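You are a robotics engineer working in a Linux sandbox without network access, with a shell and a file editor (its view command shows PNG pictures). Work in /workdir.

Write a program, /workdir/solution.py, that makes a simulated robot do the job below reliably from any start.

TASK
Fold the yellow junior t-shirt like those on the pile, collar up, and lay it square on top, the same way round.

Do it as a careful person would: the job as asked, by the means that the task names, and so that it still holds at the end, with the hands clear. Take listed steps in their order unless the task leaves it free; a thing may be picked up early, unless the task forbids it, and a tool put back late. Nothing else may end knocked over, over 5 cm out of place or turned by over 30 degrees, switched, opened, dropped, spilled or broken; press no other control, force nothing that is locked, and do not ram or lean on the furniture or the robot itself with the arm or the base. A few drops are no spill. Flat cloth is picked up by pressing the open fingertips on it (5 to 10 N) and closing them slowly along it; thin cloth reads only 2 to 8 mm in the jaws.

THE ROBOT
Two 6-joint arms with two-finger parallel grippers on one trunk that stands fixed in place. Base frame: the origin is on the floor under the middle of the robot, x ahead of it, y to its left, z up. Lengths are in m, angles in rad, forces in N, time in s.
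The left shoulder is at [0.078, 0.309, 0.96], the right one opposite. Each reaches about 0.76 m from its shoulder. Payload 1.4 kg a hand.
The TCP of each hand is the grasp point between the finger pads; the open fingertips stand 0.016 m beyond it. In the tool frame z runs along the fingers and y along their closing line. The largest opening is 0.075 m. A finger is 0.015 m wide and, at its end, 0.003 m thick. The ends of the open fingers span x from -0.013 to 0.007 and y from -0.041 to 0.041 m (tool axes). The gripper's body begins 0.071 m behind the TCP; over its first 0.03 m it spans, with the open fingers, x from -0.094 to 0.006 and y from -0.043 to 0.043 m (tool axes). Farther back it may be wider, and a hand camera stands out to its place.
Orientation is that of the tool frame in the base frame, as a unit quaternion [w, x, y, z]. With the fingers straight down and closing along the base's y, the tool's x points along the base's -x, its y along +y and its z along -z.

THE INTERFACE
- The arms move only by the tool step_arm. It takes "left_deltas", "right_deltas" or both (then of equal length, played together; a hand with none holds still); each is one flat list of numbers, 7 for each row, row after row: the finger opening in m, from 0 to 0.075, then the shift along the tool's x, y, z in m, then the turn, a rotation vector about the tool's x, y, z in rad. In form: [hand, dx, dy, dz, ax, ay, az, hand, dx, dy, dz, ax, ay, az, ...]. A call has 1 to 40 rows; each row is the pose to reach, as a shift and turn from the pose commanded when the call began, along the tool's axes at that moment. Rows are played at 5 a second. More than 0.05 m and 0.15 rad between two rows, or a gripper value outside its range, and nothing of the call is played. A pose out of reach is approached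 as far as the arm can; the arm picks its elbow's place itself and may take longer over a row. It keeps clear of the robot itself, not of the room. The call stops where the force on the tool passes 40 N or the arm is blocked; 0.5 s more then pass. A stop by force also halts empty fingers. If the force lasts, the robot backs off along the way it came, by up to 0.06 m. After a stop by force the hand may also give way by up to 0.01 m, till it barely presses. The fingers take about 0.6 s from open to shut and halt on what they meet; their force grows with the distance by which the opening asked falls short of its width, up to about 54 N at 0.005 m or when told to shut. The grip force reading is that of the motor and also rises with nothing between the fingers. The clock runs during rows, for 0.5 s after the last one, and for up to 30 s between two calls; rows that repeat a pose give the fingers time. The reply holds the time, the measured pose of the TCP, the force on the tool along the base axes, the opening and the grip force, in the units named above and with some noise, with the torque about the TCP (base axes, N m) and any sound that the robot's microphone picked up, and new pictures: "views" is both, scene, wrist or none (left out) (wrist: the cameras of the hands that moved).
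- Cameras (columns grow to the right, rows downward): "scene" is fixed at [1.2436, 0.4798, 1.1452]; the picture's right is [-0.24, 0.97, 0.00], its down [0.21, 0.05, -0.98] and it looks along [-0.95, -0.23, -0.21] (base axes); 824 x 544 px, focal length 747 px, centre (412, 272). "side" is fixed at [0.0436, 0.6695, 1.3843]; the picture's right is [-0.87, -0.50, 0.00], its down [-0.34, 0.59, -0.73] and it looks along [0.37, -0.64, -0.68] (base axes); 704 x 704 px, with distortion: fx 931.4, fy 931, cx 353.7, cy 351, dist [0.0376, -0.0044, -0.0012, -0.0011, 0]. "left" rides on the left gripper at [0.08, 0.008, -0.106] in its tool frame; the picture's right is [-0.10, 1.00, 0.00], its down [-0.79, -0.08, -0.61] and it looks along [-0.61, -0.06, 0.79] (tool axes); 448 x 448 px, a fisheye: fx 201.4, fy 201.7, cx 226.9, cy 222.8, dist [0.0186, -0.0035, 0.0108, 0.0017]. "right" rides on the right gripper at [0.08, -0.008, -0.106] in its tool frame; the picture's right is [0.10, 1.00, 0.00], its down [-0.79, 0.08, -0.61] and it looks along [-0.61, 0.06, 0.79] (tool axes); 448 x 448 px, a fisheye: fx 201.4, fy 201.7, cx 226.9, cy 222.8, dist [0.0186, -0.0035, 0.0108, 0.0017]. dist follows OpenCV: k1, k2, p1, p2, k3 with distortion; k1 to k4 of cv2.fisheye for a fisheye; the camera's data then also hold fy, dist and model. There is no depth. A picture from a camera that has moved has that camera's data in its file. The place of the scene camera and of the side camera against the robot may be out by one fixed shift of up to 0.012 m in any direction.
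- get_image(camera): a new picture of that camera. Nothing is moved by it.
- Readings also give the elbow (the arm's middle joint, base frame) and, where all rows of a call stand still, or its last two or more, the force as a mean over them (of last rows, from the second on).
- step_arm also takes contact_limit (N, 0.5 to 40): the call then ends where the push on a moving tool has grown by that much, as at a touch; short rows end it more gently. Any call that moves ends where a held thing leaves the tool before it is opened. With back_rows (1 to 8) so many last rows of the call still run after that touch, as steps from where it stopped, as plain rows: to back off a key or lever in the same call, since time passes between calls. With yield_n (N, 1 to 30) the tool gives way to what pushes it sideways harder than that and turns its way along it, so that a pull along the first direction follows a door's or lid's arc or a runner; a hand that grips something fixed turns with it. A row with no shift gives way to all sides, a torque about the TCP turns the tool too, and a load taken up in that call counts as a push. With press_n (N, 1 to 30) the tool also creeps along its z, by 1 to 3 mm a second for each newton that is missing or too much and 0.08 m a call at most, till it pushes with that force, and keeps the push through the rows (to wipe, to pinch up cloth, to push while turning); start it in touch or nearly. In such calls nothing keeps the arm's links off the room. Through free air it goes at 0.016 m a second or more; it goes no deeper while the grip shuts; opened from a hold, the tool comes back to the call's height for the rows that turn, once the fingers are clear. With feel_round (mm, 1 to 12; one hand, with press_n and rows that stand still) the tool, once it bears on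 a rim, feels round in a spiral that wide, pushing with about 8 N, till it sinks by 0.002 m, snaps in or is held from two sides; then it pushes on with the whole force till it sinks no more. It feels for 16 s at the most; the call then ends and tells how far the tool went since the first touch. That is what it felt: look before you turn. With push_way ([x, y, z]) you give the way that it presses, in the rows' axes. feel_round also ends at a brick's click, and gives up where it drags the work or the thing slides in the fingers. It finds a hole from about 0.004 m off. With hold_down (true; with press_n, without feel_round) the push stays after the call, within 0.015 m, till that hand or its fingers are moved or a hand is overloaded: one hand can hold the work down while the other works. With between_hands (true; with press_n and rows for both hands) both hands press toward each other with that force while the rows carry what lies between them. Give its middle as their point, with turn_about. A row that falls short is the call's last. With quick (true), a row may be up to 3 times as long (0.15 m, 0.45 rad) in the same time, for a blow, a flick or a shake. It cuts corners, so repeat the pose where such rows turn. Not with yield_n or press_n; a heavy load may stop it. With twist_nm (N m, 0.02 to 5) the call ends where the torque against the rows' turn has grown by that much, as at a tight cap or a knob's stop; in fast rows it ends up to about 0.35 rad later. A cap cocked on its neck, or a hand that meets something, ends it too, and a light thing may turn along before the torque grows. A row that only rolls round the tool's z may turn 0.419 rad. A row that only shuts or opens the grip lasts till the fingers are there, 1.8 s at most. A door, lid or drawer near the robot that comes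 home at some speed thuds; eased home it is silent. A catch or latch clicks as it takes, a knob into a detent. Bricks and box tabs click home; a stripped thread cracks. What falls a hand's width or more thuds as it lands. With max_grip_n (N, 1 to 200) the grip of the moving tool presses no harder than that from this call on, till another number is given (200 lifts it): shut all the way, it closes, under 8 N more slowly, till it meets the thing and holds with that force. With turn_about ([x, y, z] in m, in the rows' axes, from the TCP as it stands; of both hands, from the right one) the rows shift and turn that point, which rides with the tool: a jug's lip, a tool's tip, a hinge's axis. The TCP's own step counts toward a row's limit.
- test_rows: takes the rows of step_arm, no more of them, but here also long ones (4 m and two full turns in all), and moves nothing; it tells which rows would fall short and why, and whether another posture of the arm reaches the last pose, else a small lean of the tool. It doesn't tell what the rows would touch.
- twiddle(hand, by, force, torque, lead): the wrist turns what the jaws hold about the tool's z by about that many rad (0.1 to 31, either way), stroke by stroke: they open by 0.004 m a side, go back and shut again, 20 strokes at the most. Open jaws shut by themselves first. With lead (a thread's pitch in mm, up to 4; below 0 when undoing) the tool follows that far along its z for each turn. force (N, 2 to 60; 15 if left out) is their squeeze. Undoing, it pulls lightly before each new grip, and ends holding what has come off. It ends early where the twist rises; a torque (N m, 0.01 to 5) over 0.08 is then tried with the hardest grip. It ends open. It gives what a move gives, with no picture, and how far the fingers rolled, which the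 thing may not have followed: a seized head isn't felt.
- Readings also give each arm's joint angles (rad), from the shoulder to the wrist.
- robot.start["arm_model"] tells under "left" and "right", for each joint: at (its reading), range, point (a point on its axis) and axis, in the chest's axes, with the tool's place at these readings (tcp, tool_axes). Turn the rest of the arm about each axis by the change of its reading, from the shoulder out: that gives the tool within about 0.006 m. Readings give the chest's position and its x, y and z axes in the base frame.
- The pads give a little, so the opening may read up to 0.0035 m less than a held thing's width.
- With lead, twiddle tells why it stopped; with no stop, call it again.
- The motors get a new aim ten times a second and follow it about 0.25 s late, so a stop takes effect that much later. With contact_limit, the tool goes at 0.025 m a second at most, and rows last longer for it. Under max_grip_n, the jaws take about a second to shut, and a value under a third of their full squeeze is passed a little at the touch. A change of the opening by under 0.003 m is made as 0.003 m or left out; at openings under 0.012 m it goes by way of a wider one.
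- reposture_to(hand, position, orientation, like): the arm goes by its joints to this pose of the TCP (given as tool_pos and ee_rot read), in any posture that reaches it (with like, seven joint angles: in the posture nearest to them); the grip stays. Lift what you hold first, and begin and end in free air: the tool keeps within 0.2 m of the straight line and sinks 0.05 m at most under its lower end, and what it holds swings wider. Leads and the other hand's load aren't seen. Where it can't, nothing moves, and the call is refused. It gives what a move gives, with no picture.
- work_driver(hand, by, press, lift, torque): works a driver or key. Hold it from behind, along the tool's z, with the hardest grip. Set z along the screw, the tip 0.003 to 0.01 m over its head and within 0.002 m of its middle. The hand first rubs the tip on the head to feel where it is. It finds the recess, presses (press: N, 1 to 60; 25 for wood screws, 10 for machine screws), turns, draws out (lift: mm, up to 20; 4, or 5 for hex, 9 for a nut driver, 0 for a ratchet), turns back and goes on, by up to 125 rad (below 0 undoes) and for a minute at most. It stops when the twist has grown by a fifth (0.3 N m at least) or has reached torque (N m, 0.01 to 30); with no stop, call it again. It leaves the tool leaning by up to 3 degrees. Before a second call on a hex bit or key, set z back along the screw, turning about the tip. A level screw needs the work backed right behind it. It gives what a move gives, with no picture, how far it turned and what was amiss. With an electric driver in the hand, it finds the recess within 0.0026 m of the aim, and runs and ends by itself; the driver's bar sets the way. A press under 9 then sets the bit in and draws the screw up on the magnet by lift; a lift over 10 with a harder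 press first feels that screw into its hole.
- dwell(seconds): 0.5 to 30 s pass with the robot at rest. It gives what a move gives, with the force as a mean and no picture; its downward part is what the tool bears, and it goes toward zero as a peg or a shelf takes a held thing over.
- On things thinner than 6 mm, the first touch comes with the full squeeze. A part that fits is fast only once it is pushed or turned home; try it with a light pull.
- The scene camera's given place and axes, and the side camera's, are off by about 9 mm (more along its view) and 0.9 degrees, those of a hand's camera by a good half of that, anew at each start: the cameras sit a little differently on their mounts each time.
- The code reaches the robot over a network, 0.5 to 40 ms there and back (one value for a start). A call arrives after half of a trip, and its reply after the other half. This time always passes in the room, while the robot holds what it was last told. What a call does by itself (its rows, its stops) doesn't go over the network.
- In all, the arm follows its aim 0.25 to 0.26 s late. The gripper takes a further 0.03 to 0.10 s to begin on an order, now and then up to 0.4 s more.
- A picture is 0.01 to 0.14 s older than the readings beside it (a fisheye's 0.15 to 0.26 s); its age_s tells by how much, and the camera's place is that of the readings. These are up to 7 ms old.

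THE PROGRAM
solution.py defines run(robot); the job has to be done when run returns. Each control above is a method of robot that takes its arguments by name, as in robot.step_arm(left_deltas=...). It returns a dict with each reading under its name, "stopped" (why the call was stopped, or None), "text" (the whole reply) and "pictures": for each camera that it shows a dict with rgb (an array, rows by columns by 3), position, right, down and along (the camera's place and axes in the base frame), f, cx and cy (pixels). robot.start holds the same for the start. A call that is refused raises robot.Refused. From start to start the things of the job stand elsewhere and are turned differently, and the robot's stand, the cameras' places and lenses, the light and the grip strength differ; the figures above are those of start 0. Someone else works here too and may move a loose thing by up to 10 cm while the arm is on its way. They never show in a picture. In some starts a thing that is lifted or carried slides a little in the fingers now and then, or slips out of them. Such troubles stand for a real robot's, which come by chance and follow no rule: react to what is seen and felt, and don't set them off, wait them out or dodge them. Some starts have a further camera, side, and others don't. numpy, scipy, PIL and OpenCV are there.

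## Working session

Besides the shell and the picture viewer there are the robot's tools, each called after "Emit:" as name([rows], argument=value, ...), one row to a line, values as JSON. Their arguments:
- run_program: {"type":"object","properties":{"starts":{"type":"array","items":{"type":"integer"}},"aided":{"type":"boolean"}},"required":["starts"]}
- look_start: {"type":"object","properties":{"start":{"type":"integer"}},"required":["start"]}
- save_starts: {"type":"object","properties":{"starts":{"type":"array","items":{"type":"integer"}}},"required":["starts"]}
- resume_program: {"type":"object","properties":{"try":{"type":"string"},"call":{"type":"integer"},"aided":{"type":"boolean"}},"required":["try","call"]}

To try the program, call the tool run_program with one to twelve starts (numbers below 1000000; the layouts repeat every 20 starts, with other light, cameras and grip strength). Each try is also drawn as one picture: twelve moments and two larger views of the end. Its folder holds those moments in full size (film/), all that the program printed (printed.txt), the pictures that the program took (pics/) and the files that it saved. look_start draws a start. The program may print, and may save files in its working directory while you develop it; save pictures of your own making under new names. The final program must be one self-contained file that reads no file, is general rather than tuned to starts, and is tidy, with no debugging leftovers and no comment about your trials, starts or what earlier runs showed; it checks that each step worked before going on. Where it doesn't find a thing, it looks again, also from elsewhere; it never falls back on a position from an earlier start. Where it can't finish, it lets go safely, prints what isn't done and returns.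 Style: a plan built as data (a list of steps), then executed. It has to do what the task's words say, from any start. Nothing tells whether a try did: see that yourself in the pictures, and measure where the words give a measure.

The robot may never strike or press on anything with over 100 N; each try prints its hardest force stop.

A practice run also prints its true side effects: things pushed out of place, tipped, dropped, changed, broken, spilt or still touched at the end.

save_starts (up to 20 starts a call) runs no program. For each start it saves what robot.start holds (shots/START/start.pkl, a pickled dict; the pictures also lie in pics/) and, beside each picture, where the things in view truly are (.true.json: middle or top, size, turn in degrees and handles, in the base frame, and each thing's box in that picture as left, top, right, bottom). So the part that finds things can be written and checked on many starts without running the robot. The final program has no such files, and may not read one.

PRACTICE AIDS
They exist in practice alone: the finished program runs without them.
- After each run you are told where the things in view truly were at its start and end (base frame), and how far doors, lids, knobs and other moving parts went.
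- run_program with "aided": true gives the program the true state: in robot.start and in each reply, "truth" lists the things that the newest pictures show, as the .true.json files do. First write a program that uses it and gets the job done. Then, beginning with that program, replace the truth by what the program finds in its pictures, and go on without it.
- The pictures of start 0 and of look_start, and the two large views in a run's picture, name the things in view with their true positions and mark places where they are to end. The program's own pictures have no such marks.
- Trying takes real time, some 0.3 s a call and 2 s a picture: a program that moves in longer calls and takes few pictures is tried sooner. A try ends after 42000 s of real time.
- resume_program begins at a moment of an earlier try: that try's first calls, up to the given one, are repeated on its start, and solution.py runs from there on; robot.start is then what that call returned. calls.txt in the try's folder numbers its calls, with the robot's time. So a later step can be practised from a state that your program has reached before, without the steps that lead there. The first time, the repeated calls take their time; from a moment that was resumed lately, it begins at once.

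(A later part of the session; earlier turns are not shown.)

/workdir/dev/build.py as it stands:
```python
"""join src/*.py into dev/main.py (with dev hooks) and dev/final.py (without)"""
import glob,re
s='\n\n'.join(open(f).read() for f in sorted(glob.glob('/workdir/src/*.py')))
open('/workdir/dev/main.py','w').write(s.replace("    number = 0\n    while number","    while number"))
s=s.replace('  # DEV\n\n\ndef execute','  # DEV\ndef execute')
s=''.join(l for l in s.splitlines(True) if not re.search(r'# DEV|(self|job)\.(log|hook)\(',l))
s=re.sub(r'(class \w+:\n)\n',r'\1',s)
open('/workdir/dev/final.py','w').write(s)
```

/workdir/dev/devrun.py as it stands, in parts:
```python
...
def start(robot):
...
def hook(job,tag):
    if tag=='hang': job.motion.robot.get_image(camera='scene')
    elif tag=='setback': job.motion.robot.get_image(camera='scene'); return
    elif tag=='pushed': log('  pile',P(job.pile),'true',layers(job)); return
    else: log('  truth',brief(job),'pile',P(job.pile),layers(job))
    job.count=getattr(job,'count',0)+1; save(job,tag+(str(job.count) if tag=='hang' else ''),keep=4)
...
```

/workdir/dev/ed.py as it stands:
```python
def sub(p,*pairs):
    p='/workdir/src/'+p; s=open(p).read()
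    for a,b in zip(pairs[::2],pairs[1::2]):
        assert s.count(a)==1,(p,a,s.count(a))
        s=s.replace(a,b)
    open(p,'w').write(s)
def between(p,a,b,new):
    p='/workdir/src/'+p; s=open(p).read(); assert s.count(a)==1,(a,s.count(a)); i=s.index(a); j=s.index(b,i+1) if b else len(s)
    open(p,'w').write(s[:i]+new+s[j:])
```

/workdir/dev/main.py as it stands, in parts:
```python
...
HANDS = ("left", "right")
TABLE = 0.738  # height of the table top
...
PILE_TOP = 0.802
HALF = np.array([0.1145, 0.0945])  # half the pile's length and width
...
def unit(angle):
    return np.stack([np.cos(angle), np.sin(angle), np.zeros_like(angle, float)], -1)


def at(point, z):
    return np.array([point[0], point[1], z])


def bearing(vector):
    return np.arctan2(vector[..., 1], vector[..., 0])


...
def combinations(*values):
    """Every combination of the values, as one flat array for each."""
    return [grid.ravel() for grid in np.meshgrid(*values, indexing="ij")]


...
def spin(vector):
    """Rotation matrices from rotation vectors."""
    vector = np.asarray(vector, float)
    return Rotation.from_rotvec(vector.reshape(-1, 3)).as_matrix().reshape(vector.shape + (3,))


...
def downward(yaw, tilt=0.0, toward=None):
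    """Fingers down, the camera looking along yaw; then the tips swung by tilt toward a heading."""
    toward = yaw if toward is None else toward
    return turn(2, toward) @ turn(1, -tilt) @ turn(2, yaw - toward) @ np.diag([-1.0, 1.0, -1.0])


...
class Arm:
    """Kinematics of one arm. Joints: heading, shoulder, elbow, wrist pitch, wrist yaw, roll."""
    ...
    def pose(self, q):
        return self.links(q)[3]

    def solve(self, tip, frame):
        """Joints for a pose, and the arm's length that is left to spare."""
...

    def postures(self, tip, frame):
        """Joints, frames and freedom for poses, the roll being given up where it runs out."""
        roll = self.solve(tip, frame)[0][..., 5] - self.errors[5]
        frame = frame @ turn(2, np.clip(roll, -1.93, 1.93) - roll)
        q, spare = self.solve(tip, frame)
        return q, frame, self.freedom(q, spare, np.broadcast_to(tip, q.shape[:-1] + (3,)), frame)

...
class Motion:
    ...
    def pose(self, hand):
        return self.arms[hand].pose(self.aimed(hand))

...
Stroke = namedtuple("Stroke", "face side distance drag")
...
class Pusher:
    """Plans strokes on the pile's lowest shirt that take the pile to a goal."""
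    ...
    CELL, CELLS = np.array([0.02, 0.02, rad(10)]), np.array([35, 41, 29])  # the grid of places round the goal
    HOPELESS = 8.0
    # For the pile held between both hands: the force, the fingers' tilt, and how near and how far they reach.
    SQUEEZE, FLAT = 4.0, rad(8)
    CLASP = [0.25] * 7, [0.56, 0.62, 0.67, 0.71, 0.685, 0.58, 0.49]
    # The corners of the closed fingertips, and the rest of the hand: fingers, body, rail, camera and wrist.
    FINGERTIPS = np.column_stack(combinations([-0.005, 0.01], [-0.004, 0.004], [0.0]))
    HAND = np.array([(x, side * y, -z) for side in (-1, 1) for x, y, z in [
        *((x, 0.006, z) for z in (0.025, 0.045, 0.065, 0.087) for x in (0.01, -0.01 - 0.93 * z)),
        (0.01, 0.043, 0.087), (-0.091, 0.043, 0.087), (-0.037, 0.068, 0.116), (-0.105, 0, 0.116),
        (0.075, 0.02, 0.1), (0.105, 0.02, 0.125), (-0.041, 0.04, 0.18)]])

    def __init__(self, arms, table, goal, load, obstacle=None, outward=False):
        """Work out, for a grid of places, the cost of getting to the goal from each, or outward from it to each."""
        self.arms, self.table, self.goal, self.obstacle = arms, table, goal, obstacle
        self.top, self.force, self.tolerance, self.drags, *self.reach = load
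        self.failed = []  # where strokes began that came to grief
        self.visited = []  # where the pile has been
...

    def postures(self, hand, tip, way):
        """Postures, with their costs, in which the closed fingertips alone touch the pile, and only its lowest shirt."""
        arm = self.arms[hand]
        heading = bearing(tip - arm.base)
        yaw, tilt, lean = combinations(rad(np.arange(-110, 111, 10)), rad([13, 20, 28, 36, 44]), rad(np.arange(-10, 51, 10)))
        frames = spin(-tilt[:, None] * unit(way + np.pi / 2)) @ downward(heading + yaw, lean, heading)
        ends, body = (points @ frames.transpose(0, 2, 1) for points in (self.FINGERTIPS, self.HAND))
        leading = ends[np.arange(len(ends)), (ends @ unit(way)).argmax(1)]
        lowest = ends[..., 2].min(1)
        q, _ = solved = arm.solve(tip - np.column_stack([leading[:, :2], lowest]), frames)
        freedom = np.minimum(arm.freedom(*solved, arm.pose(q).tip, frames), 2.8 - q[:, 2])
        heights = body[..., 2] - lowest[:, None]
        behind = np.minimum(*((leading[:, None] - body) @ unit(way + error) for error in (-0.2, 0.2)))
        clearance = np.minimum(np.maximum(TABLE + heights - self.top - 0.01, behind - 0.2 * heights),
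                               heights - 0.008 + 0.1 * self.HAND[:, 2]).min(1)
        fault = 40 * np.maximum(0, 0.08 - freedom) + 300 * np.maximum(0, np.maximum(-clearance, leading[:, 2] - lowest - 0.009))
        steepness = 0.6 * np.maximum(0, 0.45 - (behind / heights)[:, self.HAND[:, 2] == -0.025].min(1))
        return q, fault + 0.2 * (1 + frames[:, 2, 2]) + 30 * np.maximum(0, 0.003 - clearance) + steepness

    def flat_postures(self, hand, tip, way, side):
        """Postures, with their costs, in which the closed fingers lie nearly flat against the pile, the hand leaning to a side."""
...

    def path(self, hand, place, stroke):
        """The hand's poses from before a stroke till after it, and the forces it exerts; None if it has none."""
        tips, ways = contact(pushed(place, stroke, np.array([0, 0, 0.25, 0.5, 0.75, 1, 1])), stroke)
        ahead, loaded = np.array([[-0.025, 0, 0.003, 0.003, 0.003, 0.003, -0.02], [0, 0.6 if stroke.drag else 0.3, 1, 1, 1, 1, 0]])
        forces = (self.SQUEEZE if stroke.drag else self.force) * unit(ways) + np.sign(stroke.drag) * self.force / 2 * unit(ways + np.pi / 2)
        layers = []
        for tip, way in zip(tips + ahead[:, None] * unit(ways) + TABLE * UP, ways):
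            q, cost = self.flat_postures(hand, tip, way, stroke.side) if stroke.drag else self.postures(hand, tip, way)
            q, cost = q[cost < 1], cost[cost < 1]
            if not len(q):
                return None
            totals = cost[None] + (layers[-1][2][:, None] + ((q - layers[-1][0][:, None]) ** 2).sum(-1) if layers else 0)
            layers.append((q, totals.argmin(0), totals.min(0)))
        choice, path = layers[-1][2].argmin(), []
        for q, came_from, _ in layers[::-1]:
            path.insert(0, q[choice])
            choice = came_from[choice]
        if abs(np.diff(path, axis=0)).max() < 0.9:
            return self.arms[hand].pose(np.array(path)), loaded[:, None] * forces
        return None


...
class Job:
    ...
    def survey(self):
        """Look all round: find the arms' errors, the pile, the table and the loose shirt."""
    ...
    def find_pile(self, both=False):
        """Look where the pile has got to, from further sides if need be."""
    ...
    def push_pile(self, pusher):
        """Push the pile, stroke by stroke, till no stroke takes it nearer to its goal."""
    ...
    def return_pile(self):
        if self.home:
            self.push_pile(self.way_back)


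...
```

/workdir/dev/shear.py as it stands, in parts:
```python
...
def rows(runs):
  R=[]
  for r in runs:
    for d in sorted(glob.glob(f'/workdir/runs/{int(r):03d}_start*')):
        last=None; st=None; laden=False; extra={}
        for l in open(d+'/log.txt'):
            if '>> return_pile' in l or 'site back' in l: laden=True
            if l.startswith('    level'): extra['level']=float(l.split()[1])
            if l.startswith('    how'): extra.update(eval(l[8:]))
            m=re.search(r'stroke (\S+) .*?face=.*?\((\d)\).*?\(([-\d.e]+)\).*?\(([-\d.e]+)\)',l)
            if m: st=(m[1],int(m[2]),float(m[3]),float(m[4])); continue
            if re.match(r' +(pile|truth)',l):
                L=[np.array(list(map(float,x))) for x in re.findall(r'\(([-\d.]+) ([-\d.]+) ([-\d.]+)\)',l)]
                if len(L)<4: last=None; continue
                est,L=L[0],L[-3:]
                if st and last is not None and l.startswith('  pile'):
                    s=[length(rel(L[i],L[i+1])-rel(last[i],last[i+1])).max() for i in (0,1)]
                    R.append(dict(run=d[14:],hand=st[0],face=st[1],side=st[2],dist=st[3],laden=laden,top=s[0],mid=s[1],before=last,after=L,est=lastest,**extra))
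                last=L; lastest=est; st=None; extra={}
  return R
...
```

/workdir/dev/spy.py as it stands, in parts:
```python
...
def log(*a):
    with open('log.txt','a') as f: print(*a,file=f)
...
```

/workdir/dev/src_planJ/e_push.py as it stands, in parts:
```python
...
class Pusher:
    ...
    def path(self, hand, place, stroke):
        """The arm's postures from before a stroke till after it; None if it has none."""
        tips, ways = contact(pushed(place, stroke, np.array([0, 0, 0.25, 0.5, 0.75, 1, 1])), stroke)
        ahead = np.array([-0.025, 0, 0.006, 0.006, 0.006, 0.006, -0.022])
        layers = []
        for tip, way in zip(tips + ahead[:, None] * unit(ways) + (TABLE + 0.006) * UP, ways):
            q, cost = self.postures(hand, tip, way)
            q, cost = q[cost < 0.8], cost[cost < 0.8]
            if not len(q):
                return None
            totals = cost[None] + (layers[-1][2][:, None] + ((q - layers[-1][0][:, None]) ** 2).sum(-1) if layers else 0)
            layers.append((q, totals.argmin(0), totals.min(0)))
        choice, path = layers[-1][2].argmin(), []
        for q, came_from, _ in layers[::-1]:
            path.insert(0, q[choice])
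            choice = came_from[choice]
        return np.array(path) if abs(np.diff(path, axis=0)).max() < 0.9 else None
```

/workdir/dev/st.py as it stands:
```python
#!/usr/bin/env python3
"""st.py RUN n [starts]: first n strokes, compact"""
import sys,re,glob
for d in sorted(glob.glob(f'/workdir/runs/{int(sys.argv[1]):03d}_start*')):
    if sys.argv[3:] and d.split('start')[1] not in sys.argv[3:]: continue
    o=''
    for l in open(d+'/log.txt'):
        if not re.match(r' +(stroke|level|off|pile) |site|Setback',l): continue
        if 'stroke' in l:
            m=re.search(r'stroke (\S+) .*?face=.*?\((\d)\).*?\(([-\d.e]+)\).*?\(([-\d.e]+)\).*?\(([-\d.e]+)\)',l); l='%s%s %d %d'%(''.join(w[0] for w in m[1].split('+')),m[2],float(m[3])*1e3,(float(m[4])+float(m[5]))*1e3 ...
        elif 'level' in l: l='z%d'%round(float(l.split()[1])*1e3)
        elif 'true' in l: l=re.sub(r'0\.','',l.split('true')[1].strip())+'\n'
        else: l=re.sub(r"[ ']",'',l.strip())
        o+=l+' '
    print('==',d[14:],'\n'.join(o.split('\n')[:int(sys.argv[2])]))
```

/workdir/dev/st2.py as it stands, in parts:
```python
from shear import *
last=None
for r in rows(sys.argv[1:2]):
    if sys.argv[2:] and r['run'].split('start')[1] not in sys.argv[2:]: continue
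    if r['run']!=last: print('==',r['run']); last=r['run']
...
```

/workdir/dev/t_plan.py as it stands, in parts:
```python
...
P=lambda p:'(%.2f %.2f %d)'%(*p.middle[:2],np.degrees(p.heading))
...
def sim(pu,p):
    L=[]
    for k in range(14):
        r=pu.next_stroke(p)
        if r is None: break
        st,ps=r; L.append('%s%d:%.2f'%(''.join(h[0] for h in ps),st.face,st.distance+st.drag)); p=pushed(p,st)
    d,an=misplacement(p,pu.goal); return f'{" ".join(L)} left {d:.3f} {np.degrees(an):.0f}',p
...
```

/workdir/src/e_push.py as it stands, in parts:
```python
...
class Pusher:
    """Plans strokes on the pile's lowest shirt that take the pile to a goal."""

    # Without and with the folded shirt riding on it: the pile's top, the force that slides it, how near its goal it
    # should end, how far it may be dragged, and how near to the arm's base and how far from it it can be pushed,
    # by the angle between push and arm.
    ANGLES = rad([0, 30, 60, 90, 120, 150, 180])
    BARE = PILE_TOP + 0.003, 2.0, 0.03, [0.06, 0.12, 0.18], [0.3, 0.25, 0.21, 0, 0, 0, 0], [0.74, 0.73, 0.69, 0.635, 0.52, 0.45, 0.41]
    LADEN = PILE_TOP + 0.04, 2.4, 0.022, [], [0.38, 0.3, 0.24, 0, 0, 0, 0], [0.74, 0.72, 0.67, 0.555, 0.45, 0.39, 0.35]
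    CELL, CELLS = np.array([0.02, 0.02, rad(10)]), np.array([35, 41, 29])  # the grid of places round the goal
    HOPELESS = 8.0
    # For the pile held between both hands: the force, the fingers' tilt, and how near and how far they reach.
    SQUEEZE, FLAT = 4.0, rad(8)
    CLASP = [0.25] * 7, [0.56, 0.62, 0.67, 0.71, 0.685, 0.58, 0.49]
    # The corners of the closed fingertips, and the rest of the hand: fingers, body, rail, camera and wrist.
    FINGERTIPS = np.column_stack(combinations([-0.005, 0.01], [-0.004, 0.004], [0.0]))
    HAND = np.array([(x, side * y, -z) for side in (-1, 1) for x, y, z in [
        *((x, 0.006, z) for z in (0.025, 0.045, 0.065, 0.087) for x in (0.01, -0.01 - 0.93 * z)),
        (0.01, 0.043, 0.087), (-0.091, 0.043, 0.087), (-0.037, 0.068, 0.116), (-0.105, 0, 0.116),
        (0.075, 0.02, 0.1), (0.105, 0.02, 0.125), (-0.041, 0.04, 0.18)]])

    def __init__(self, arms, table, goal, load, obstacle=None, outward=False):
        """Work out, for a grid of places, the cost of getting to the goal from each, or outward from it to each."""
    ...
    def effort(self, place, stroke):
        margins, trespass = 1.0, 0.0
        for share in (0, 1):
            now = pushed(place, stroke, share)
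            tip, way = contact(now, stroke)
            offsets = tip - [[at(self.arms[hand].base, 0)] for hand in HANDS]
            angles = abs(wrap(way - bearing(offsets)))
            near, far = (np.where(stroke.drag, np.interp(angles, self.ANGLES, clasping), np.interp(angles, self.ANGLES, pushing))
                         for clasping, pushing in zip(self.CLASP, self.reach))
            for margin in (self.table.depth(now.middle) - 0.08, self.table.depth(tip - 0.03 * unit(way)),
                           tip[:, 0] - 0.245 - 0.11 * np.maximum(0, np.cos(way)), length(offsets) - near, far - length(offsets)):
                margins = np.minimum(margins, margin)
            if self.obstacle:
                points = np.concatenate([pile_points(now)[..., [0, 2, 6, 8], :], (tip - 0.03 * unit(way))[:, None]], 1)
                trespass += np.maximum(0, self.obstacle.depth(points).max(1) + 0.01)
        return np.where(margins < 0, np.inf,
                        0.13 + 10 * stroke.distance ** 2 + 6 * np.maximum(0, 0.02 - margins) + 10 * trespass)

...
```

View /workdir/v/s.png

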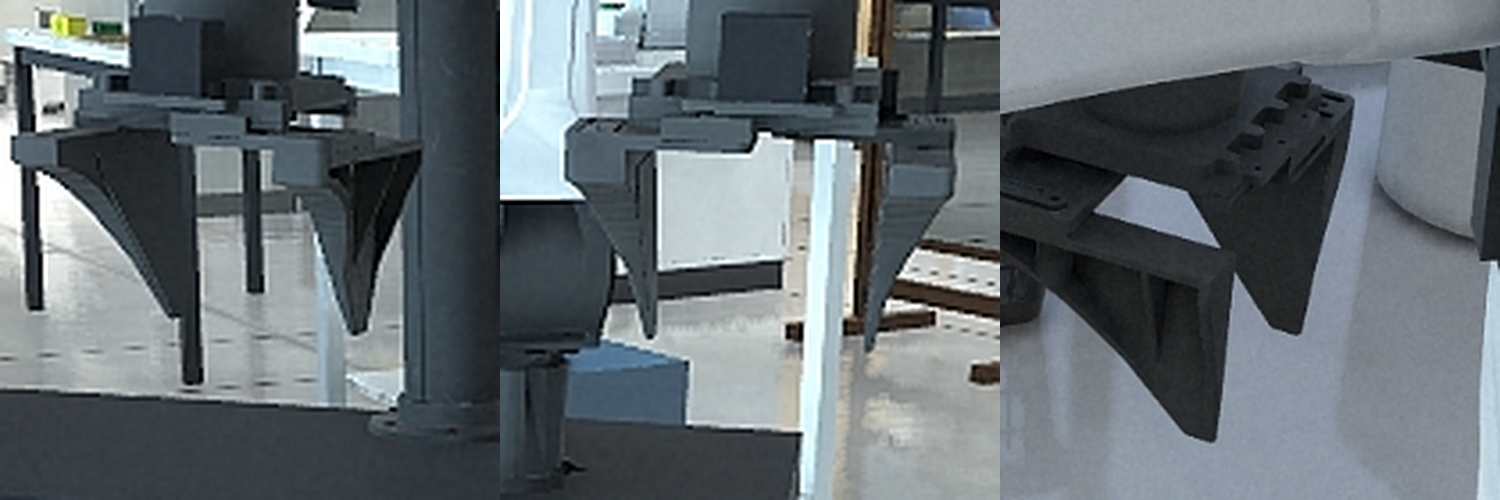

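```bash
cd /workdir/dev; cat > /tmp/e1.py <<'EOF'
from ed import *
between('e_push.py','    def postures(','    def path(','''    def postures(self, hand, tip, way):
        """Postures, with their costs, in which the closed fingers meet the pile steeply, and at its lowest shirt first."""
        arm = self.arms[hand]
        yaw, tilt, lean = combinations(rad(np.arange(-110, 111, 10)), rad([8, 14, 21, 28, 35, 43]), rad(np.arange(-50, 51, 10)))
        frames = spin(-tilt[:, None] * unit(way + np.pi / 2)) @ downward(bearing(tip - arm.base) + yaw, lean, way + np.pi / 2)
        ends, body = (points @ frames.transpose(0, 2, 1) for points in (self.FINGERTIPS, self.HAND))
        leading = ends[np.arange(len(ends)), (ends @ unit(way)).argmax(1)]
        lowest = ends[..., 2].min(1)
        q, _ = solved = arm.solve(tip - np.column_stack([leading[:, :2], lowest]), frames)
        freedom = np.minimum(arm.freedom(*solved, arm.pose(q).tip, frames), 2.8 - q[:, 2])
        heights = body[..., 2] - lowest[:, None]
        behind = np.minimum(*((leading[:, None] - body) @ unit(way + error) for error in (-0.1, 0.1)))
        clearance = np.minimum(np.maximum(TABLE + heights - self.top - 0.01, behind - 0.05 * heights),
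                               heights - 0.006 + 0.1 * self.HAND[:, 2]).min(1)
        wedge = (behind / heights)[:, self.HAND[:, 2] == -0.02].min(1)
        fault = 40 * np.maximum(0, 0.08 - freedom) + 300 * np.maximum(0, -clearance)
        return q, fault + 0.2 * (1 + frames[:, 2, 2]) + 0.6 * np.maximum(0, wedge - 0.15) + 40 * (leading[:, 2] - lowest)

''')
sub('e_push.py',"q, cost = self.flat_postures(hand, tip, way, stroke.side) if stroke.drag else self.postures(hand, tip, way)","q, cost = self.postures(hand, tip, way)",
"""        *((x, 0.006, z) for z in (0.025, 0.045, 0.065, 0.087) for x in (0.01, -0.01 - 0.93 * z)),
""","""        *((x, y, z) for y, z in ((0.01, 0.02), (0.019, 0.04), (0.031, 0.055), (0.032, 0.08)) for x in (0.01, -0.005 - z)),
""")
EOF
PYTHONPATH=. python3 /tmp/e1.py; python3 build.py
cat > t_clasp.py <<'EOF'
from main import *
arms={h:Arm(h) for h in HANDS}
p=Pusher.__new__(Pusher); p.arms=arms
for p.top in (PILE_TOP+.003,PILE_TOP+.04):
  print('cost by reach (rows angle)',*['%4.0f'%(r*1e3) for r in np.r_[.2,.23,.26,.3,.34,.38,np.arange(.42,.76,.025)]])
  for ang in range(0,181,30):
    print('%26d'%ang,*['%4.0f'%min(999,100*p.postures('right',at(arms['right'].base+r*unit(0.2),TABLE),0.2+rad(ang))[1].min()) for r in np.r_[.2,.23,.26,.3,.34,.38,np.arange(.42,.76,.025)]])
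EOF
time python3 t_clasp.py
```

```text
cost by reach (rows angle)  200  230  260  300  340  380  420  445  470  495  520  545  570  595  620  645  670  695  720  745
                         0  576  336  294  149   21   21   21   21   21   21   21   21   21   21   21   21   21   33   90  888
                        30  208   53   39   21   21   21   21   21   21   21   21   21   21   21   21   21   23   35   40  433
                        60   26   16   16   16   16   16   16   16   16   16   16   16   19   19   19   22   22  106  207  570
                        90    9    9    9    9    9    9    9    9    9    9    9    9   16   16   18   33   71  339  510  999
                       120    9    9    9    9    9    9    9    9    9    9   16   18   22   71  339  436  701  999  999  999
                       150    9    9    9    9    9    9    9    9   18   22  401  547  653  830  999  999  999  999  999  999
                       180    9    9    9    9    9    9    9  182  527  646  999  999  999  999  999  999  999  999  999  999
cost by reach (rows angle)  200  230  260  300  340  380  420  445  470  495  520  545  570  595  620  645  670  695  720  745
                         0  970  605  357  149   21   21   21   21   21   21   21   21   21   21   21   21   21   33   90  888
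                        30  235   53   39   24   21   21   21   21   21   21   21   21   21   21   21   21   27   35   40  567
                        60   26   16   16   16   16   16   16   16   16   16   16   16   21   21   21   35   35  200  557  999
                        90   15   15   15   15   15   15   15   15   15   15   17   17   32   32  143  143  436  484  924  999
                       120   15   15   15   15   15   15   15   15   17   17   42  143  323  436  598  813  999  999  999  999
                       150   15   15   15   15   15   15   15   17  184  436  678  933  999  999  999  999  999  999  999  999
                       180   15   15   15   15   15   15  124  297  667  999  999  999  999  999  999  999  999  999  999  999
real	0m1.385s
user	0m1.438s
sys	0m0.140s
```

```bash
cd /workdir/dev; cat > /tmp/e1.py <<'EOF'
from ed import *
sub('e_push.py','''    def postures(self, hand, tip, way):
''','''    def postures(self, hand, tip, way, stroke):
''',
'''        clearance = np.minimum(np.maximum(TABLE + heights - self.top - 0.01, behind - 0.05 * heights),
                               heights - 0.006 + 0.1 * self.HAND[:, 2]).min(1)
''','''        beside = abs(stroke.side + (body - leading[:, None]) @ unit(way + np.pi / 2)) - HALF[1 - stroke.face % 2] - 0.02
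        clearance = np.minimum(np.max([TABLE + heights - self.top - 0.01, behind - 0.05 * heights, beside], 0),
                               heights - 0.006 + 0.1 * self.HAND[:, 2]).min(1)
''',"q, cost = self.postures(hand, tip, way)","q, cost = self.postures(hand, tip, way, stroke)")
EOF
PYTHONPATH=. python3 /tmp/e1.py; python3 build.py
cat > t_clasp.py <<'EOF'
from main import *
arms={h:Arm(h) for h in HANDS}
p=Pusher.__new__(Pusher); p.arms=arms
RS=np.arange(.45,.76,.02)
for p.top,st in ((PILE_TOP+.003,Stroke(0,.062,0,0)),(PILE_TOP+.003,Stroke(1,.072,0,0)),(PILE_TOP+.003,Stroke(1,-.06,0,0)),(PILE_TOP+.04,Stroke(1,-.06,0,0))):
  print('%-7s'%round(st.side,3),*['%4.0f'%(r*1e3) for r in RS])
  for ang in (0,30,60,90,105,120,150,180):
    print('%7d'%ang,*['%4s'%(lambda c:'%.0f'%c if c<150 else '.')(100*p.postures('right',at(arms['right'].base+r*unit(0.2),TABLE),0.2+rad(ang),st)[1].min()) for r in RS])
EOF
time python3 t_clasp.py
```

```text
0.062    450  470  490  510  530  550  570  590  610  630  650  670  690  710  730  750
      0   21   21   21   21   21   21   21   21   21   21   21   21   31   41    .    .
     30   21   21   21   21   21   21   21   21   21   21   21   23   25   30   59    .
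     60   16   16   16   16   16   16   19   19   19   19   22   22   27   29   57    .
     90    9    9    9    9    9    9   16   16   18   18   27   27   57  107    .    .
    105   14   14   14   14   14   15   15   15   28   28   51   57    .    .    .    .
    120    9    9    9   15   18   18   22   27   62  107    .    .    .    .    .    .
    150    9   18   22   62    .    .    .    .    .    .    .    .    .    .    .    .
    180    .    .    .    .    .    .    .    .    .    .    .    .    .    .    .    .
0.072    450  470  490  510  530  550  570  590  610  630  650  670  690  710  730  750
      0   21   21   21   21   21   21   21   21   21   21   21   21   31   41    .    .
     30   21   21   21   21   21   21   21   21   21   21   21   23   25   30   59    .
     60   16   16   16   16   16   16   19   19   19   19   22   22   27   29   57    .
     90    9    9    9    9    9    9   16   16   18   18   27   27   57  107    .    .
    105   14   14   14   14   14   15   15   15   28   31   66   66    .    .    .    .
    120    9    9    9   15   18   18   22   27   62  107    .    .    .    .    .    .
    150    9   18   22   62    .    .    .    .    .    .    .    .    .    .    .    .
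    180    .    .    .    .    .    .    .    .    .    .    .    .    .    .    .    .
-0.06    450  470  490  510  530  550  570  590  610  630  650  670  690  710  730  750
      0   21   21   21   21   21   21   21   21   21   21   21   21   31   41    .    .
     30   21   21   21   21   21   21   21   21   21   21   21   23   33   35   59    .
     60   16   16   16   16   16   16   19   19   19   19   22   22   44  117    .    .
     90    9    9    9    9    9    9   16   16   18   18   71   71    .    .    .    .
    105   14   14   14   14   14   15   15   15   35   38    .    .    .    .    .    .
    120    9    9    9   15   18   18   22   71    .    .    .    .    .    .    .    .
    150    9   18   22    .    .    .    .    .    .    .    .    .    .    .    .    .
    180    .    .    .    .    .    .    .    .    .    .    .    .    .    .    .    .
-0.06    450  470  490  510  530  550  570  590  610  630  650  670  690  710  730  750
      0   21   21   21   21   21   21   21   21   21   21   21   21   31   41    .    .
     30   21   21   21   21   21   21   21   21   21   21   21   27   33   35    .    .
     60   16   16   16   16   16   16   21   21   21   29   35   35    .    .    .    .
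     90   15   15   15   15   17   17   32   32   42  143  143    .    .    .    .    .
    105   16   16   17   25   25   31   87  131    .    .    .    .    .    .    .    .
    120   15   17   17   32  131  143    .    .    .    .    .    .    .    .    .    .
    150  112    .    .    .    .    .    .    .    .    .    .    .    .    .    .    .
    180    .    .    .    .    .    .    .    .    .    .    .    .    .    .    .    .
real	0m2.666s
user	0m2.503s
sys	0m0.353s
```

```bash
cd /workdir/dev; cat > /tmp/e1.py <<'EOF'
from ed import *
sub('e_push.py',"2.0, 0.03, [0.06, 0.12, 0.18], [0.3, 0.25, 0.21, 0, 0, 0, 0], [0.74, 0.73, 0.69, 0.635, 0.52, 0.45, 0.41]","1.5, 0.03, [0.06, 0.12, 0.18], [0.33, 0.25, 0.21, 0, 0, 0, 0], [0.715, 0.72, 0.685, 0.645, 0.56, 0.48, 0.41]",
"2.4, 0.022, [], [0.38, 0.3, 0.24, 0, 0, 0, 0], [0.74, 0.72, 0.67, 0.555, 0.45, 0.39, 0.35]","1.9, 0.022, [], [0.38, 0.3, 0.24, 0, 0, 0, 0], [0.715, 0.715, 0.67, 0.6, 0.5, 0.43, 0.38]",
"""    # For the pile held between both hands: the force, the fingers' tilt, and how near and how far they reach.
    SQUEEZE, FLAT = 4.0, rad(8)
    CLASP = [0.25] * 7, [0.56, 0.62, 0.67, 0.71, 0.685, 0.58, 0.49]
""","""    SQUEEZE, FARTHER = 4.0, 0.035  # for the pile held between both hands: their force, and their gain in reach
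""",
"""            near, far = (np.where(stroke.drag, np.interp(angles, self.ANGLES, clasping), np.interp(angles, self.ANGLES, pushing))
                         for clasping, pushing in zip(self.CLASP, self.reach))
""","""            near, far = (np.interp(angles, self.ANGLES, limits) for limits in self.reach)
            far += self.FARTHER * (stroke.drag != 0)
""")
EOF
PYTHONPATH=. python3 /tmp/e1.py; python3 build.py
python3 - <<'EOF'
s=open('t_plan.py').read()
s=s.replace("st,ps=r; L.append('%s%d:%.2f'%(''.join(h[0] for h in ps),st.face,st.distance+st.drag))","st,ps=r; po,f=list(ps.values())[-1]; z=po.frame[2][:,2]; L.append('%s%d:%d/%d'%(''.join(h[0] for h in ps),st.face,(st.distance+st.drag)*1e3,np.degrees(np.arctan2(z@unit(bearing(f[2])),-z[2]))))")
open('t_plan.py','w').write(s)
EOF
(python3 t_plan.py 4 6 18 1 2 3 5 7 8 9 > /tmp/a.txt &  python3 t_plan.py 10 11 12 13 14 15 16 17 19 > /tmp/b.txt; wait); cat /tmp/a.txt /tmp/b.txt | sed 's/S1.*) A/A/'
```

```text
4 pile (0.69 -0.09 50) A (0.44 0.16 45) B (0.61 -0.18 90) cost 1.98 0.86 4+1s
    out r0:39/13 r3:28/27 rl0:120/9 l2:95/13 l2:28/13 left 0.003 1 | back r0:62/20 r3:62/34 r0:39/27 left 0.001 1
6 pile (0.69 0.01 31) A (0.44 0.16 45) B (0.61 -0.18 90) cost 2.12 1.01 5+1s
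    out l0:39/14 rl1:180/11 l3:51/20 r3:73/7 l2:84/14 left 0.004 1 | back r0:73/21 r0:84/21 r0:73/35 left 0.011 1
18 pile (0.64 -0.13 71) A (0.44 0.16 45) B (0.61 -0.18 90) cost 0.47 0.42 5+2s
    out l2:51/14 left 0.019 4 | back r0:51/13 left 0.000 0
1 pile (0.47 -0.47 7) A (0.51 0.01 55) B (0.43 -0.32 70) cost 0.65 0.80 7+2s
    out r1:51/13 r1:73/14 r0:39/7 left 0.003 0 | back r2:51/13 r3:95/13 r3:18/13 left 0.014 1
2 pile (0.44 -0.32 -24) A (0.51 -0.02 55) B (0.40 -0.34 90) cost 0.80 1.01 7+2s
    out l3:73/21 r1:51/7 r0:39/8 r2:39/7 left 0.010 1 | back r0:62/13 r3:39/13 r1:62/13 r3:62/13 left 0.008 4
3 pile (0.51 -0.53 -12) A (0.51 0.01 55) B (0.43 -0.32 70) cost 1.22 0.95 5+2s
    out r1:95/14 r1:73/13 r1:95/14 l2:51/13 left 0.004 3 | back r3:73/34 r3:62/13 r3:95/13 left 0.005 1
5 pile (0.47 -0.35 12) A (0.51 0.04 55) B (0.43 -0.28 50) cost 0.33 0.45 6+2s
    out r1:73/7 left 0.006 1 | back r3:73/13 left 0.000 0
7 pile (0.56 -0.33 -13) A (0.51 0.04 55) B (0.46 -0.28 70) cost 1.05 0.78 5+2s
    out r3:39/7 r1:95/14 r1:73/13 l2:62/14 left 0.021 1 | back l3:84/27 r3:62/13 r1:62/13 r0:18/35 left 0.006 1
8 pile (0.55 -0.47 -25) A (0.51 0.04 55) B (0.46 -0.28 70) cost 1.22 0.93 6+2s
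    out r1:95/8 r1:95/13 r1:84/13 l2:73/13 left 0.016 3 | back r3:95/21 r3:95/14 r3:28/14 r0:18/34 left 0.002 1
9 pile (0.39 -0.27 13) A (0.51 0.01 55) B (0.43 -0.30 59) cost 0.62 0.82 8+2s
    out l3:73/35 r0:39/8 left 0.017 2 | back r2:18/13 r2:51/13 r1:73/13 r1:28/13 left 0.013 2
10 pile (0.43 -0.31 -2) A (0.51 0.01 55) B (0.40 -0.32 90) cost 0.71 0.95 7+2s
    out l3:51/27 r1:39/7 l2:39/13 r0:39/8 left 0.005 1 | back r0:84/13 r1:28/13 l3:84/35 left 0.007 1
11 pile (0.54 -0.44 31) A (0.51 0.04 55) B (0.49 -0.32 90) cost 1.12 0.77 6+2s
    out r0:39/8 r2:84/13 r0:95/14 r0:84/7 left 0.028 6 | back r2:95/13 r3:62/35 left 0.018 1
12 pile (0.48 -0.48 4) A (0.47 0.01 55) B (0.46 -0.32 80) cost 0.72 0.88 7+2s
    out r1:95/8 r0:84/8 left 0.024 2 | back r2:95/13 r3:84/20 left 0.013 3
13 pile (0.50 -0.15 -14) A (0.51 0.01 55) B (0.43 -0.34 80) cost 1.00 0.91 6+1s
    out l3:62/13 r1:62/8 l2:95/14 r2:95/7 left 0.005 0 | back r0:51/13 r0:95/14 r1:73/13 left 0.010 4
14 pile (0.29 -0.42 13) A (0.51 0.04 55) B (0.40 -0.28 90) cost 1.89 0.72 6+2s
    out rl1:-120/45 r1:62/8 r0:73/8 left 0.012 3 | back r2:95/13 r2:95/13 left 0.011 1
15 pile (0.39 -0.39 32) A (0.51 0.01 55) B (0.43 -0.32 70) cost 0.49 0.70 7+2s
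    out r3:28/28 r0:84/7 left 0.029 4 | back r0:28/13 r2:95/13 r2:18/14 r1:18/20 left 0.007 3
16 pile (0.48 -0.34 -4) A (0.51 0.04 55) B (0.43 -0.28 59) cost 0.56 0.68 8+2s
    out r3:39/7 r1:95/7 left 0.018 2 | back r3:95/13 r1:39/14 left 0.003 1
17 pile (0.47 -0.22 14) A (0.51 0.04 55) B (0.40 -0.28 90) cost 0.61 0.79 9+2s
    out r1:39/8 l2:95/14 left 0.015 3 | back r0:84/13 r3:62/13 r1:18/13 left 0.004 1
19 pile (0.45 -0.47 -28) A (0.51 0.04 55) B (0.43 -0.30 70) cost 0.72 0.90 6+2s
    out r1:73/13 r1:73/8 r0:28/8 left 0.004 0 | back r2:39/13 r3:73/13 r3:62/13 left 0.008 3
```

```bash
cd /workdir/dev; PYTHONPATH=. python3 -c "
from ed import *
sub('e_push.py','np.where(stroke.drag, 1 + self.effort','np.where(stroke.drag, 1.7 + self.effort')"; python3 build.py; python3 t_plan.py 14 4 | sed 's/S1.*) A/A/'; cat > ../solution.py <<'EOF'
import sys; sys.path.insert(0,'/workdir/dev')
from devrun import *
def run(robot):
    job,_=start(robot); job.survey(); job.find_pile(); hook(job,'pushed'); log('site',P(job.pile_site))
    try: job.push_pile(Pusher(job.arms,job.table,job.pile_site,Pusher.BARE))
    except Setback as e: log(repr(e)); return
    log('site back'); job.home=1
    try: job.return_pile()
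    except Setback as e: log(repr(e))
EOF
```

```text
14 pile (0.29 -0.42 13) A (0.51 0.04 55) B (0.40 -0.30 90) cost 1.99 0.69 5+2s
    out r3:73/8 r1:95/7 r1:95/8 r1:73/7 r1:62/7 r3:95/7 r0:28/13 l2:73/8 left 0.007 1 | back r2:84/14 r2:84/13 left 0.010 0
4 pile (0.69 -0.09 50) A (0.44 0.16 45) B (0.61 -0.18 90) cost 2.47 0.86 4+1s
    out r0:39/13 r3:28/27 rl0:120/9 l2:95/13 l2:28/13 left 0.003 1 | back r0:62/20 r3:62/34 r0:39/27 left 0.001 1
```

Emit:
run_program(starts=[4,24,44,6,26,46,14,13], aided=true)

```text
start 4: the program ran to its end; ended at 307 s after 165 calls; force stops 0; side effects: junior pile was pushed out of place; picture: runs/087_start4/film.png
truly, at the start (base frame, m): yellow junior t-shirt middle [0.45, 0.074, 0.77], its own corners (two of the hem, then the upper outer ends) [[0.423, 0.049, 0.742], [0.469, 0.059, 0.742], [0.532, 0.033, 0.741], [0.387, 0.146, 0.741]], the middle of its top edge [0.49, 0.125, 0.741], 20% lying open
truly, at the end (base frame, m): yellow junior t-shirt middle [0.449, 0.074, 0.77], its own corners (two of the hem, then the upper outer ends) [[0.422, 0.049, 0.742], [0.469, 0.059, 0.742], [0.532, 0.034, 0.741], [0.387, 0.146, 0.741]], the middle of its top edge [0.49, 0.125, 0.741], 20% lying open; folded yellow t-shirt middle [0.767, 0.01, 0.792], turned -19.0 degrees; folded yellow t-shirt middle [0.771, 0.007, 0.771], turned -18.0 degrees; folded yellow t-shirt middle [0.78, 0.005, 0.75], turned -20.0 degrees

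start 24: the program ran to its end; ended at 301 s after 167 calls; force stops 0; side effects: none; picture: runs/087_start24/film.png
truly, at the start (base frame, m): yellow junior t-shirt middle [0.45, 0.074, 0.77], its own corners (two of the hem, then the upper outer ends) [[0.423, 0.049, 0.742], [0.469, 0.059, 0.742], [0.532, 0.033, 0.741], [0.387, 0.146, 0.741]], the middle of its top edge [0.49, 0.125, 0.741], 20% lying open
truly, at the end (base frame, m): yellow junior t-shirt middle [0.449, 0.074, 0.77], its own corners (two of the hem, then the upper outer ends) [[0.423, 0.049, 0.742], [0.469, 0.059, 0.742], [0.532, 0.033, 0.741], [0.387, 0.146, 0.741]], the middle of its top edge [0.49, 0.125, 0.741], 20% lying open; folded yellow t-shirt middle [0.688, -0.083, 0.792], turned -43.0 degrees; folded yellow t-shirt middle [0.688, -0.08, 0.771], turned -42.0 degrees; folded yellow t-shirt middle [0.692, -0.083, 0.75], turned -42.0 degrees

start 44: the program ran to its end; ended at 199 s after 103 calls; force stops 0; side effects: junior pile was pushed out of place; picture: runs/087_start44/film.png
truly, at the start (base frame, m): yellow junior t-shirt middle [0.45, 0.074, 0.77], its own corners (two of the hem, then the upper outer ends) [[0.423, 0.049, 0.742], [0.469, 0.059, 0.742], [0.532, 0.033, 0.741], [0.387, 0.146, 0.741]], the middle of its top edge [0.49, 0.125, 0.741], 20% lying open
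truly, at the end (base frame, m): yellow junior t-shirt middle [0.45, 0.074, 0.77], its own corners (two of the hem, then the upper outer ends) [[0.423, 0.049, 0.742], [0.469, 0.059, 0.742], [0.532, 0.034, 0.741], [0.387, 0.146, 0.741]], the middle of its top edge [0.49, 0.125, 0.741], 20% lying open; folded yellow t-shirt middle [0.769, -0.044, 0.792], turned -13.0 degrees; folded yellow t-shirt middle [0.771, -0.048, 0.771], turned -12.0 degrees; folded yellow t-shirt middle [0.777, -0.047, 0.75], turned -14.0 degrees

start 6: the program ran to its end; ended at 273 s after 147 calls; force stops 0; side effects: junior pile was pushed out of place; picture: runs/087_start6/film.png
truly, at the start (base frame, m): yellow junior t-shirt middle [0.441, 0.092, 0.77], its own corners (two of the hem, then the upper outer ends) [[0.41, 0.074, 0.742], [0.457, 0.073, 0.742], [0.513, 0.035, 0.741], [0.395, 0.176, 0.741]], the middle of its top edge [0.491, 0.134, 0.741], 21% lying open
truly, at the end (base frame, m): yellow junior t-shirt middle [0.43, 0.105, 0.763], its own corners (two of the hem, then the upper outer ends) [[0.403, 0.086, 0.742], [0.453, 0.088, 0.741], [0.52, 0.045, 0.741], [0.384, 0.184, 0.741]], the middle of its top edge [0.484, 0.152, 0.741], 23% lying open; folded yellow t-shirt middle [0.765, -0.003, 0.792], turned -19.0 degrees; folded yellow t-shirt middle [0.768, -0.007, 0.771], turned -18.0 degrees; folded yellow t-shirt middle [0.771, -0.004, 0.75], turned -18.0 degrees

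start 26: the program ran to its end; ended at 122 s after 48 calls; force stops 0; side effects: none; picture: runs/087_start26/film.png
truly, at the start (base frame, m): yellow junior t-shirt middle [0.441, 0.092, 0.77], its own corners (two of the hem, then the upper outer ends) [[0.41, 0.074, 0.742], [0.457, 0.073, 0.742], [0.513, 0.035, 0.741], [0.395, 0.176, 0.741]], the middle of its top edge [0.491, 0.134, 0.741], 21% lying open
truly, at the end (base frame, m): yellow junior t-shirt middle [0.428, 0.109, 0.765], its own corners (two of the hem, then the upper outer ends) [[0.404, 0.087, 0.742], [0.455, 0.087, 0.741], [0.515, 0.044, 0.741], [0.388, 0.184, 0.741]], the middle of its top edge [0.488, 0.142, 0.742], 22% lying open; folded yellow t-shirt middle [0.683, -0.015, 0.792], turned -57.0 degrees; folded yellow t-shirt middle [0.687, -0.022, 0.771], turned -55.0 degrees; folded yellow t-shirt middle [0.693, -0.02, 0.75], turned -57.0 degrees

start 46: the program ran to its end; ended at 314 s after 164 calls; force stops 0; side effects: none; picture: runs/087_start46/film.png
truly, at the start (base frame, m): yellow junior t-shirt middle [0.441, 0.092, 0.77], its own corners (two of the hem, then the upper outer ends) [[0.41, 0.074, 0.742], [0.457, 0.073, 0.742], [0.513, 0.035, 0.741], [0.395, 0.176, 0.741]], the middle of its top edge [0.491, 0.134, 0.741], 21% lying open
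truly, at the end (base frame, m): yellow junior t-shirt middle [0.427, 0.051, 0.762], its own corners (two of the hem, then the upper outer ends) [[0.386, 0.064, 0.742], [0.422, 0.038, 0.741], [0.473, -0.052, 0.741], [0.45, 0.147, 0.741]], the middle of its top edge [0.5, 0.058, 0.742], 24% lying open; folded yellow t-shirt middle [0.696, 0.024, 0.792], turned -60.0 degrees; folded yellow t-shirt middle [0.698, 0.019, 0.771], turned -59.0 degrees; folded yellow t-shirt middle [0.702, 0.019, 0.75], turned -58.0 degrees

start 14: the program ran to its end; ended at 288 s after 162 calls; force stops 0; side effects: none; picture: runs/087_start14/film.png
truly, at the start (base frame, m): yellow junior t-shirt middle [0.286, -0.206, 0.77], its own corners (two of the hem, then the upper outer ends) [[0.251, -0.215, 0.742], [0.297, -0.229, 0.742], [0.34, -0.281, 0.741], [0.265, -0.113, 0.741]], the middle of its top edge [0.346, -0.18, 0.741], 21% lying open; folded yellow t-shirt middle [0.291, -0.421, 0.792], turned -77.0 degrees; folded yellow t-shirt middle [0.29, -0.417, 0.771], turned -76.0 degrees; folded yellow t-shirt middle [0.298, -0.42, 0.75], turned -79.0 degrees
truly, at the end (base frame, m): yellow junior t-shirt middle [0.278, -0.117, 0.76], its own corners (two of the hem, then the upper outer ends) [[0.245, -0.131, 0.742], [0.295, -0.15, 0.741], [0.325, -0.191, 0.741], [0.246, 0.028, 0.741]], the middle of its top edge [0.367, -0.083, 0.743], 27% lying open; folded yellow t-shirt middle [0.295, -0.422, 0.792], turned -77.0 degrees; folded yellow t-shirt middle [0.299, -0.42, 0.771], turned -73.0 degrees; folded yellow t-shirt middle [0.297, -0.418, 0.75], turned -72.0 degrees

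start 13: the program ran to its end; ended at 210 s after 119 calls; force stops 0; side effects: none; picture: runs/087_start13/film.png
truly, at the start (base frame, m): yellow junior t-shirt middle [0.534, 0.145, 0.77], its own corners (two of the hem, then the upper outer ends) [[0.498, 0.152, 0.742], [0.533, 0.12, 0.742], [0.55, 0.055, 0.741], [0.555, 0.238, 0.741]], the middle of its top edge [0.599, 0.142, 0.741], 20% lying open; folded yellow t-shirt middle [0.504, -0.154, 0.792], turned -104.0 degrees; folded yellow t-shirt middle [0.502, -0.159, 0.771], turned -103.0 degrees; folded yellow t-shirt middle [0.507, -0.164, 0.75], turned -105.0 degrees
truly, at the end (base frame, m): yellow junior t-shirt middle [0.508, 0.136, 0.765], its own corners (two of the hem, then the upper outer ends) [[0.492, 0.151, 0.742], [0.521, 0.111, 0.741], [0.483, 0.028, 0.741], [0.555, 0.237, 0.741]], the middle of its top edge [0.597, 0.132, 0.744], 24% lying open; folded yellow t-shirt middle [0.514, -0.147, 0.792], turned -104.0 degrees; folded yellow t-shirt middle [0.513, -0.153, 0.771], turned -103.0 degrees; folded yellow t-shirt middle [0.515, -0.157, 0.75], turned -103.0 degrees
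```

```bash
cd /workdir/dev; python3 shear.py 87 | head -2; python3 st.py 87 20 4 44 6 26 24 46| sed 's/z-\?[0-9]* //g' | awk '{ if ($1=="==") print $1,$2,$3,$4,$5; else print $1,$2,$3,$4,$5,$6,$7 }' | tr '\n' ';' | sed 's/==/\n==/g'; echo; python3 st2.py 87 | grep -v "^B\?[lr][0-3] "
```

```text
laden 0                n= 37 mid>8mm 0.03 >15 0.03 mean 3.0 | top>8 0.22 mean 5.1
laden 1                n= 11 mid>8mm 0.00 >15 0.00 mean 2.8 | top>8 0.27 mean 5.8

== 087_start24 (689 -090 50);site(0.610-0.18090) r0 -54 39 (709 -046 72);rl0 62 120 (652 -024 60) (651;r0 -54 18 (659 003 70) (662;l2 -54 18 (660 -006 71) (663;l2 -30 62 (648 -061 88) (650;l2 0 95 (644 -150 84) (645;l2 -30 28 (644 -176 91) (645;siteback r0 0 39 (646 -130 93);r0 54 62 (663 -063 61) (663;l3 42 28 (688 -083 47) (688;      ;
== 087_start26 (692 012 31);site(0.610-0.18090) l3 42 28 (704 -016 19);rl1 72 180 Setback(thepileisnotinsight)   ;
== 087_start4 (689 -090 50);site(0.610-0.18090) r0 -54 39 (709 -045 71);r3 -64 28 (730 -048 83) (732;rl0 62 120 (718 -043 70) (721;rl0 62 120 (719 -041 69) (723;rl0 62 120 (720 -038 68) (724;r3 -64 28 (741 -043 79) (744;rl0 62 120 (750 -041 75) (753;r0 0 18 (758 -016 74) (761;r0 6 18 (767 010 71) (771;Setback(thepileisnotwhereitshouldbe)      ;
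== 087_start44 (689 -090 50);site(0.610-0.18090) r0 -54 39 (709 -045 71);r3 -64 28 (734 -049 85) (735;rl0 62 120 (748 -046 81) (750;rl0 62 120 (750 -046 85) (752;rl0 62 120 (769 -044 77) (771;Setback(thepileisnotwhereitshouldbe)      ;
== 087_start46 (692 012 31);site(0.610-0.18090) l3 42 28 (705 -017 20);rl1 72 120 (621 -047 16) (615;r1 -7 95 (588 047 28) (589;l3 -64 62 (629 007 66) (631;l2 -30 84 (612 -067 92) (613;l2 0 95 (616 -161 90) (618;l2 0 18 (616 -178 89) (618;siteback r0 -12 73 (605 -099 93);r0 54 84 (640 -018 53) (638;r0 41 62 (696 024 30) (698;      ;
== 087_start6 (692 012 31);site(0.610-0.18090) l3 42 28 (703 -015 19);rl1 72 120 (681 -012 31) (683;rl1 72 120 (663 -015 40) (664;r3 -56 84 (725 -046 83) (727;rl0 62 120 (740 -042 68) (743;r3 -64 18 (752 -044 76) (755;r0 11 18 (758 -024 74) (761;r0 11 18 (765 -003 71) (768;Setback(thepileisnotwhereitshouldbe)      ;
== 087_start13
== 087_start14
== 087_start24
rl0  62  0 r0.53 a 35 t 8 l 20 h2 lv 0 z[-3,-2,0,0,0,5] al[16,20,36] depth164 slip  5  7
== 087_start26
== 087_start4
rl0  62  0 r0.61 a 57 t14 l 31 h3 lv 4 z[-5,3,-1,4,2,3] al[16,42,38] depth157 slip 23  6
rl0  62  0 r0.61 a 57 t16 l 30 h5 lv-2 z[-2,0,1,0,0,0] al[23,43,39] depth206 slip  5  1
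rl0  62  0 r0.61 a 56 t14 l 31 h4 lv-1 z[-3,-2,0,0,3,2] al[25,45,41] depth200 slip  1  0
rl0  62  0 r0.63 a 59 t22 l 39 h7 lv-2 z[-2,5,0,-1,1,-1] al[18,42,37] depth182 slip  0  0
== 087_start44
rl0  62  0 r0.63 a 65 t 8 l 20 h4 lv-4 z[-1,1,3,1,1,3] al[17,42,35] depth176 slip  0  3
rl0  62  0 r0.64 a 71 t13 l 31 h3 lv-4 z[-1,0,1,2,2,1] al[15,44,39] depth207 slip  1  3
rl0  62  0 r0.65 a 61 t14 l 20 h4 lv-4 z[0,4,0,3,2,2] al[22,43,40] depth156 slip  3  3
== 087_start46
rl1  72  0 r0.53 a 89 t22 l 20 h5 lv 0 z[-1,6,8,7,4,4] al[6,6,8] depth186 slip  0  1
== 087_start6
rl1  72  0 r0.63 a107 t29 l 20 h4 lv-2 z[0,3,5,6,5,4] al[8,25,26] depth203 slip  2  8
rl1  72  0 r0.63 a116 t28 l 11 h5 lv-2 z[-1,8,10,10,5,5] al[7,26,24] depth201 slip  0  4
rl0  62  0 r0.61 a 52 t14 l 31 h3 lv-3 z[-2,1,1,0,0,2] al[18,39,34] depth148 slip  1  2
```

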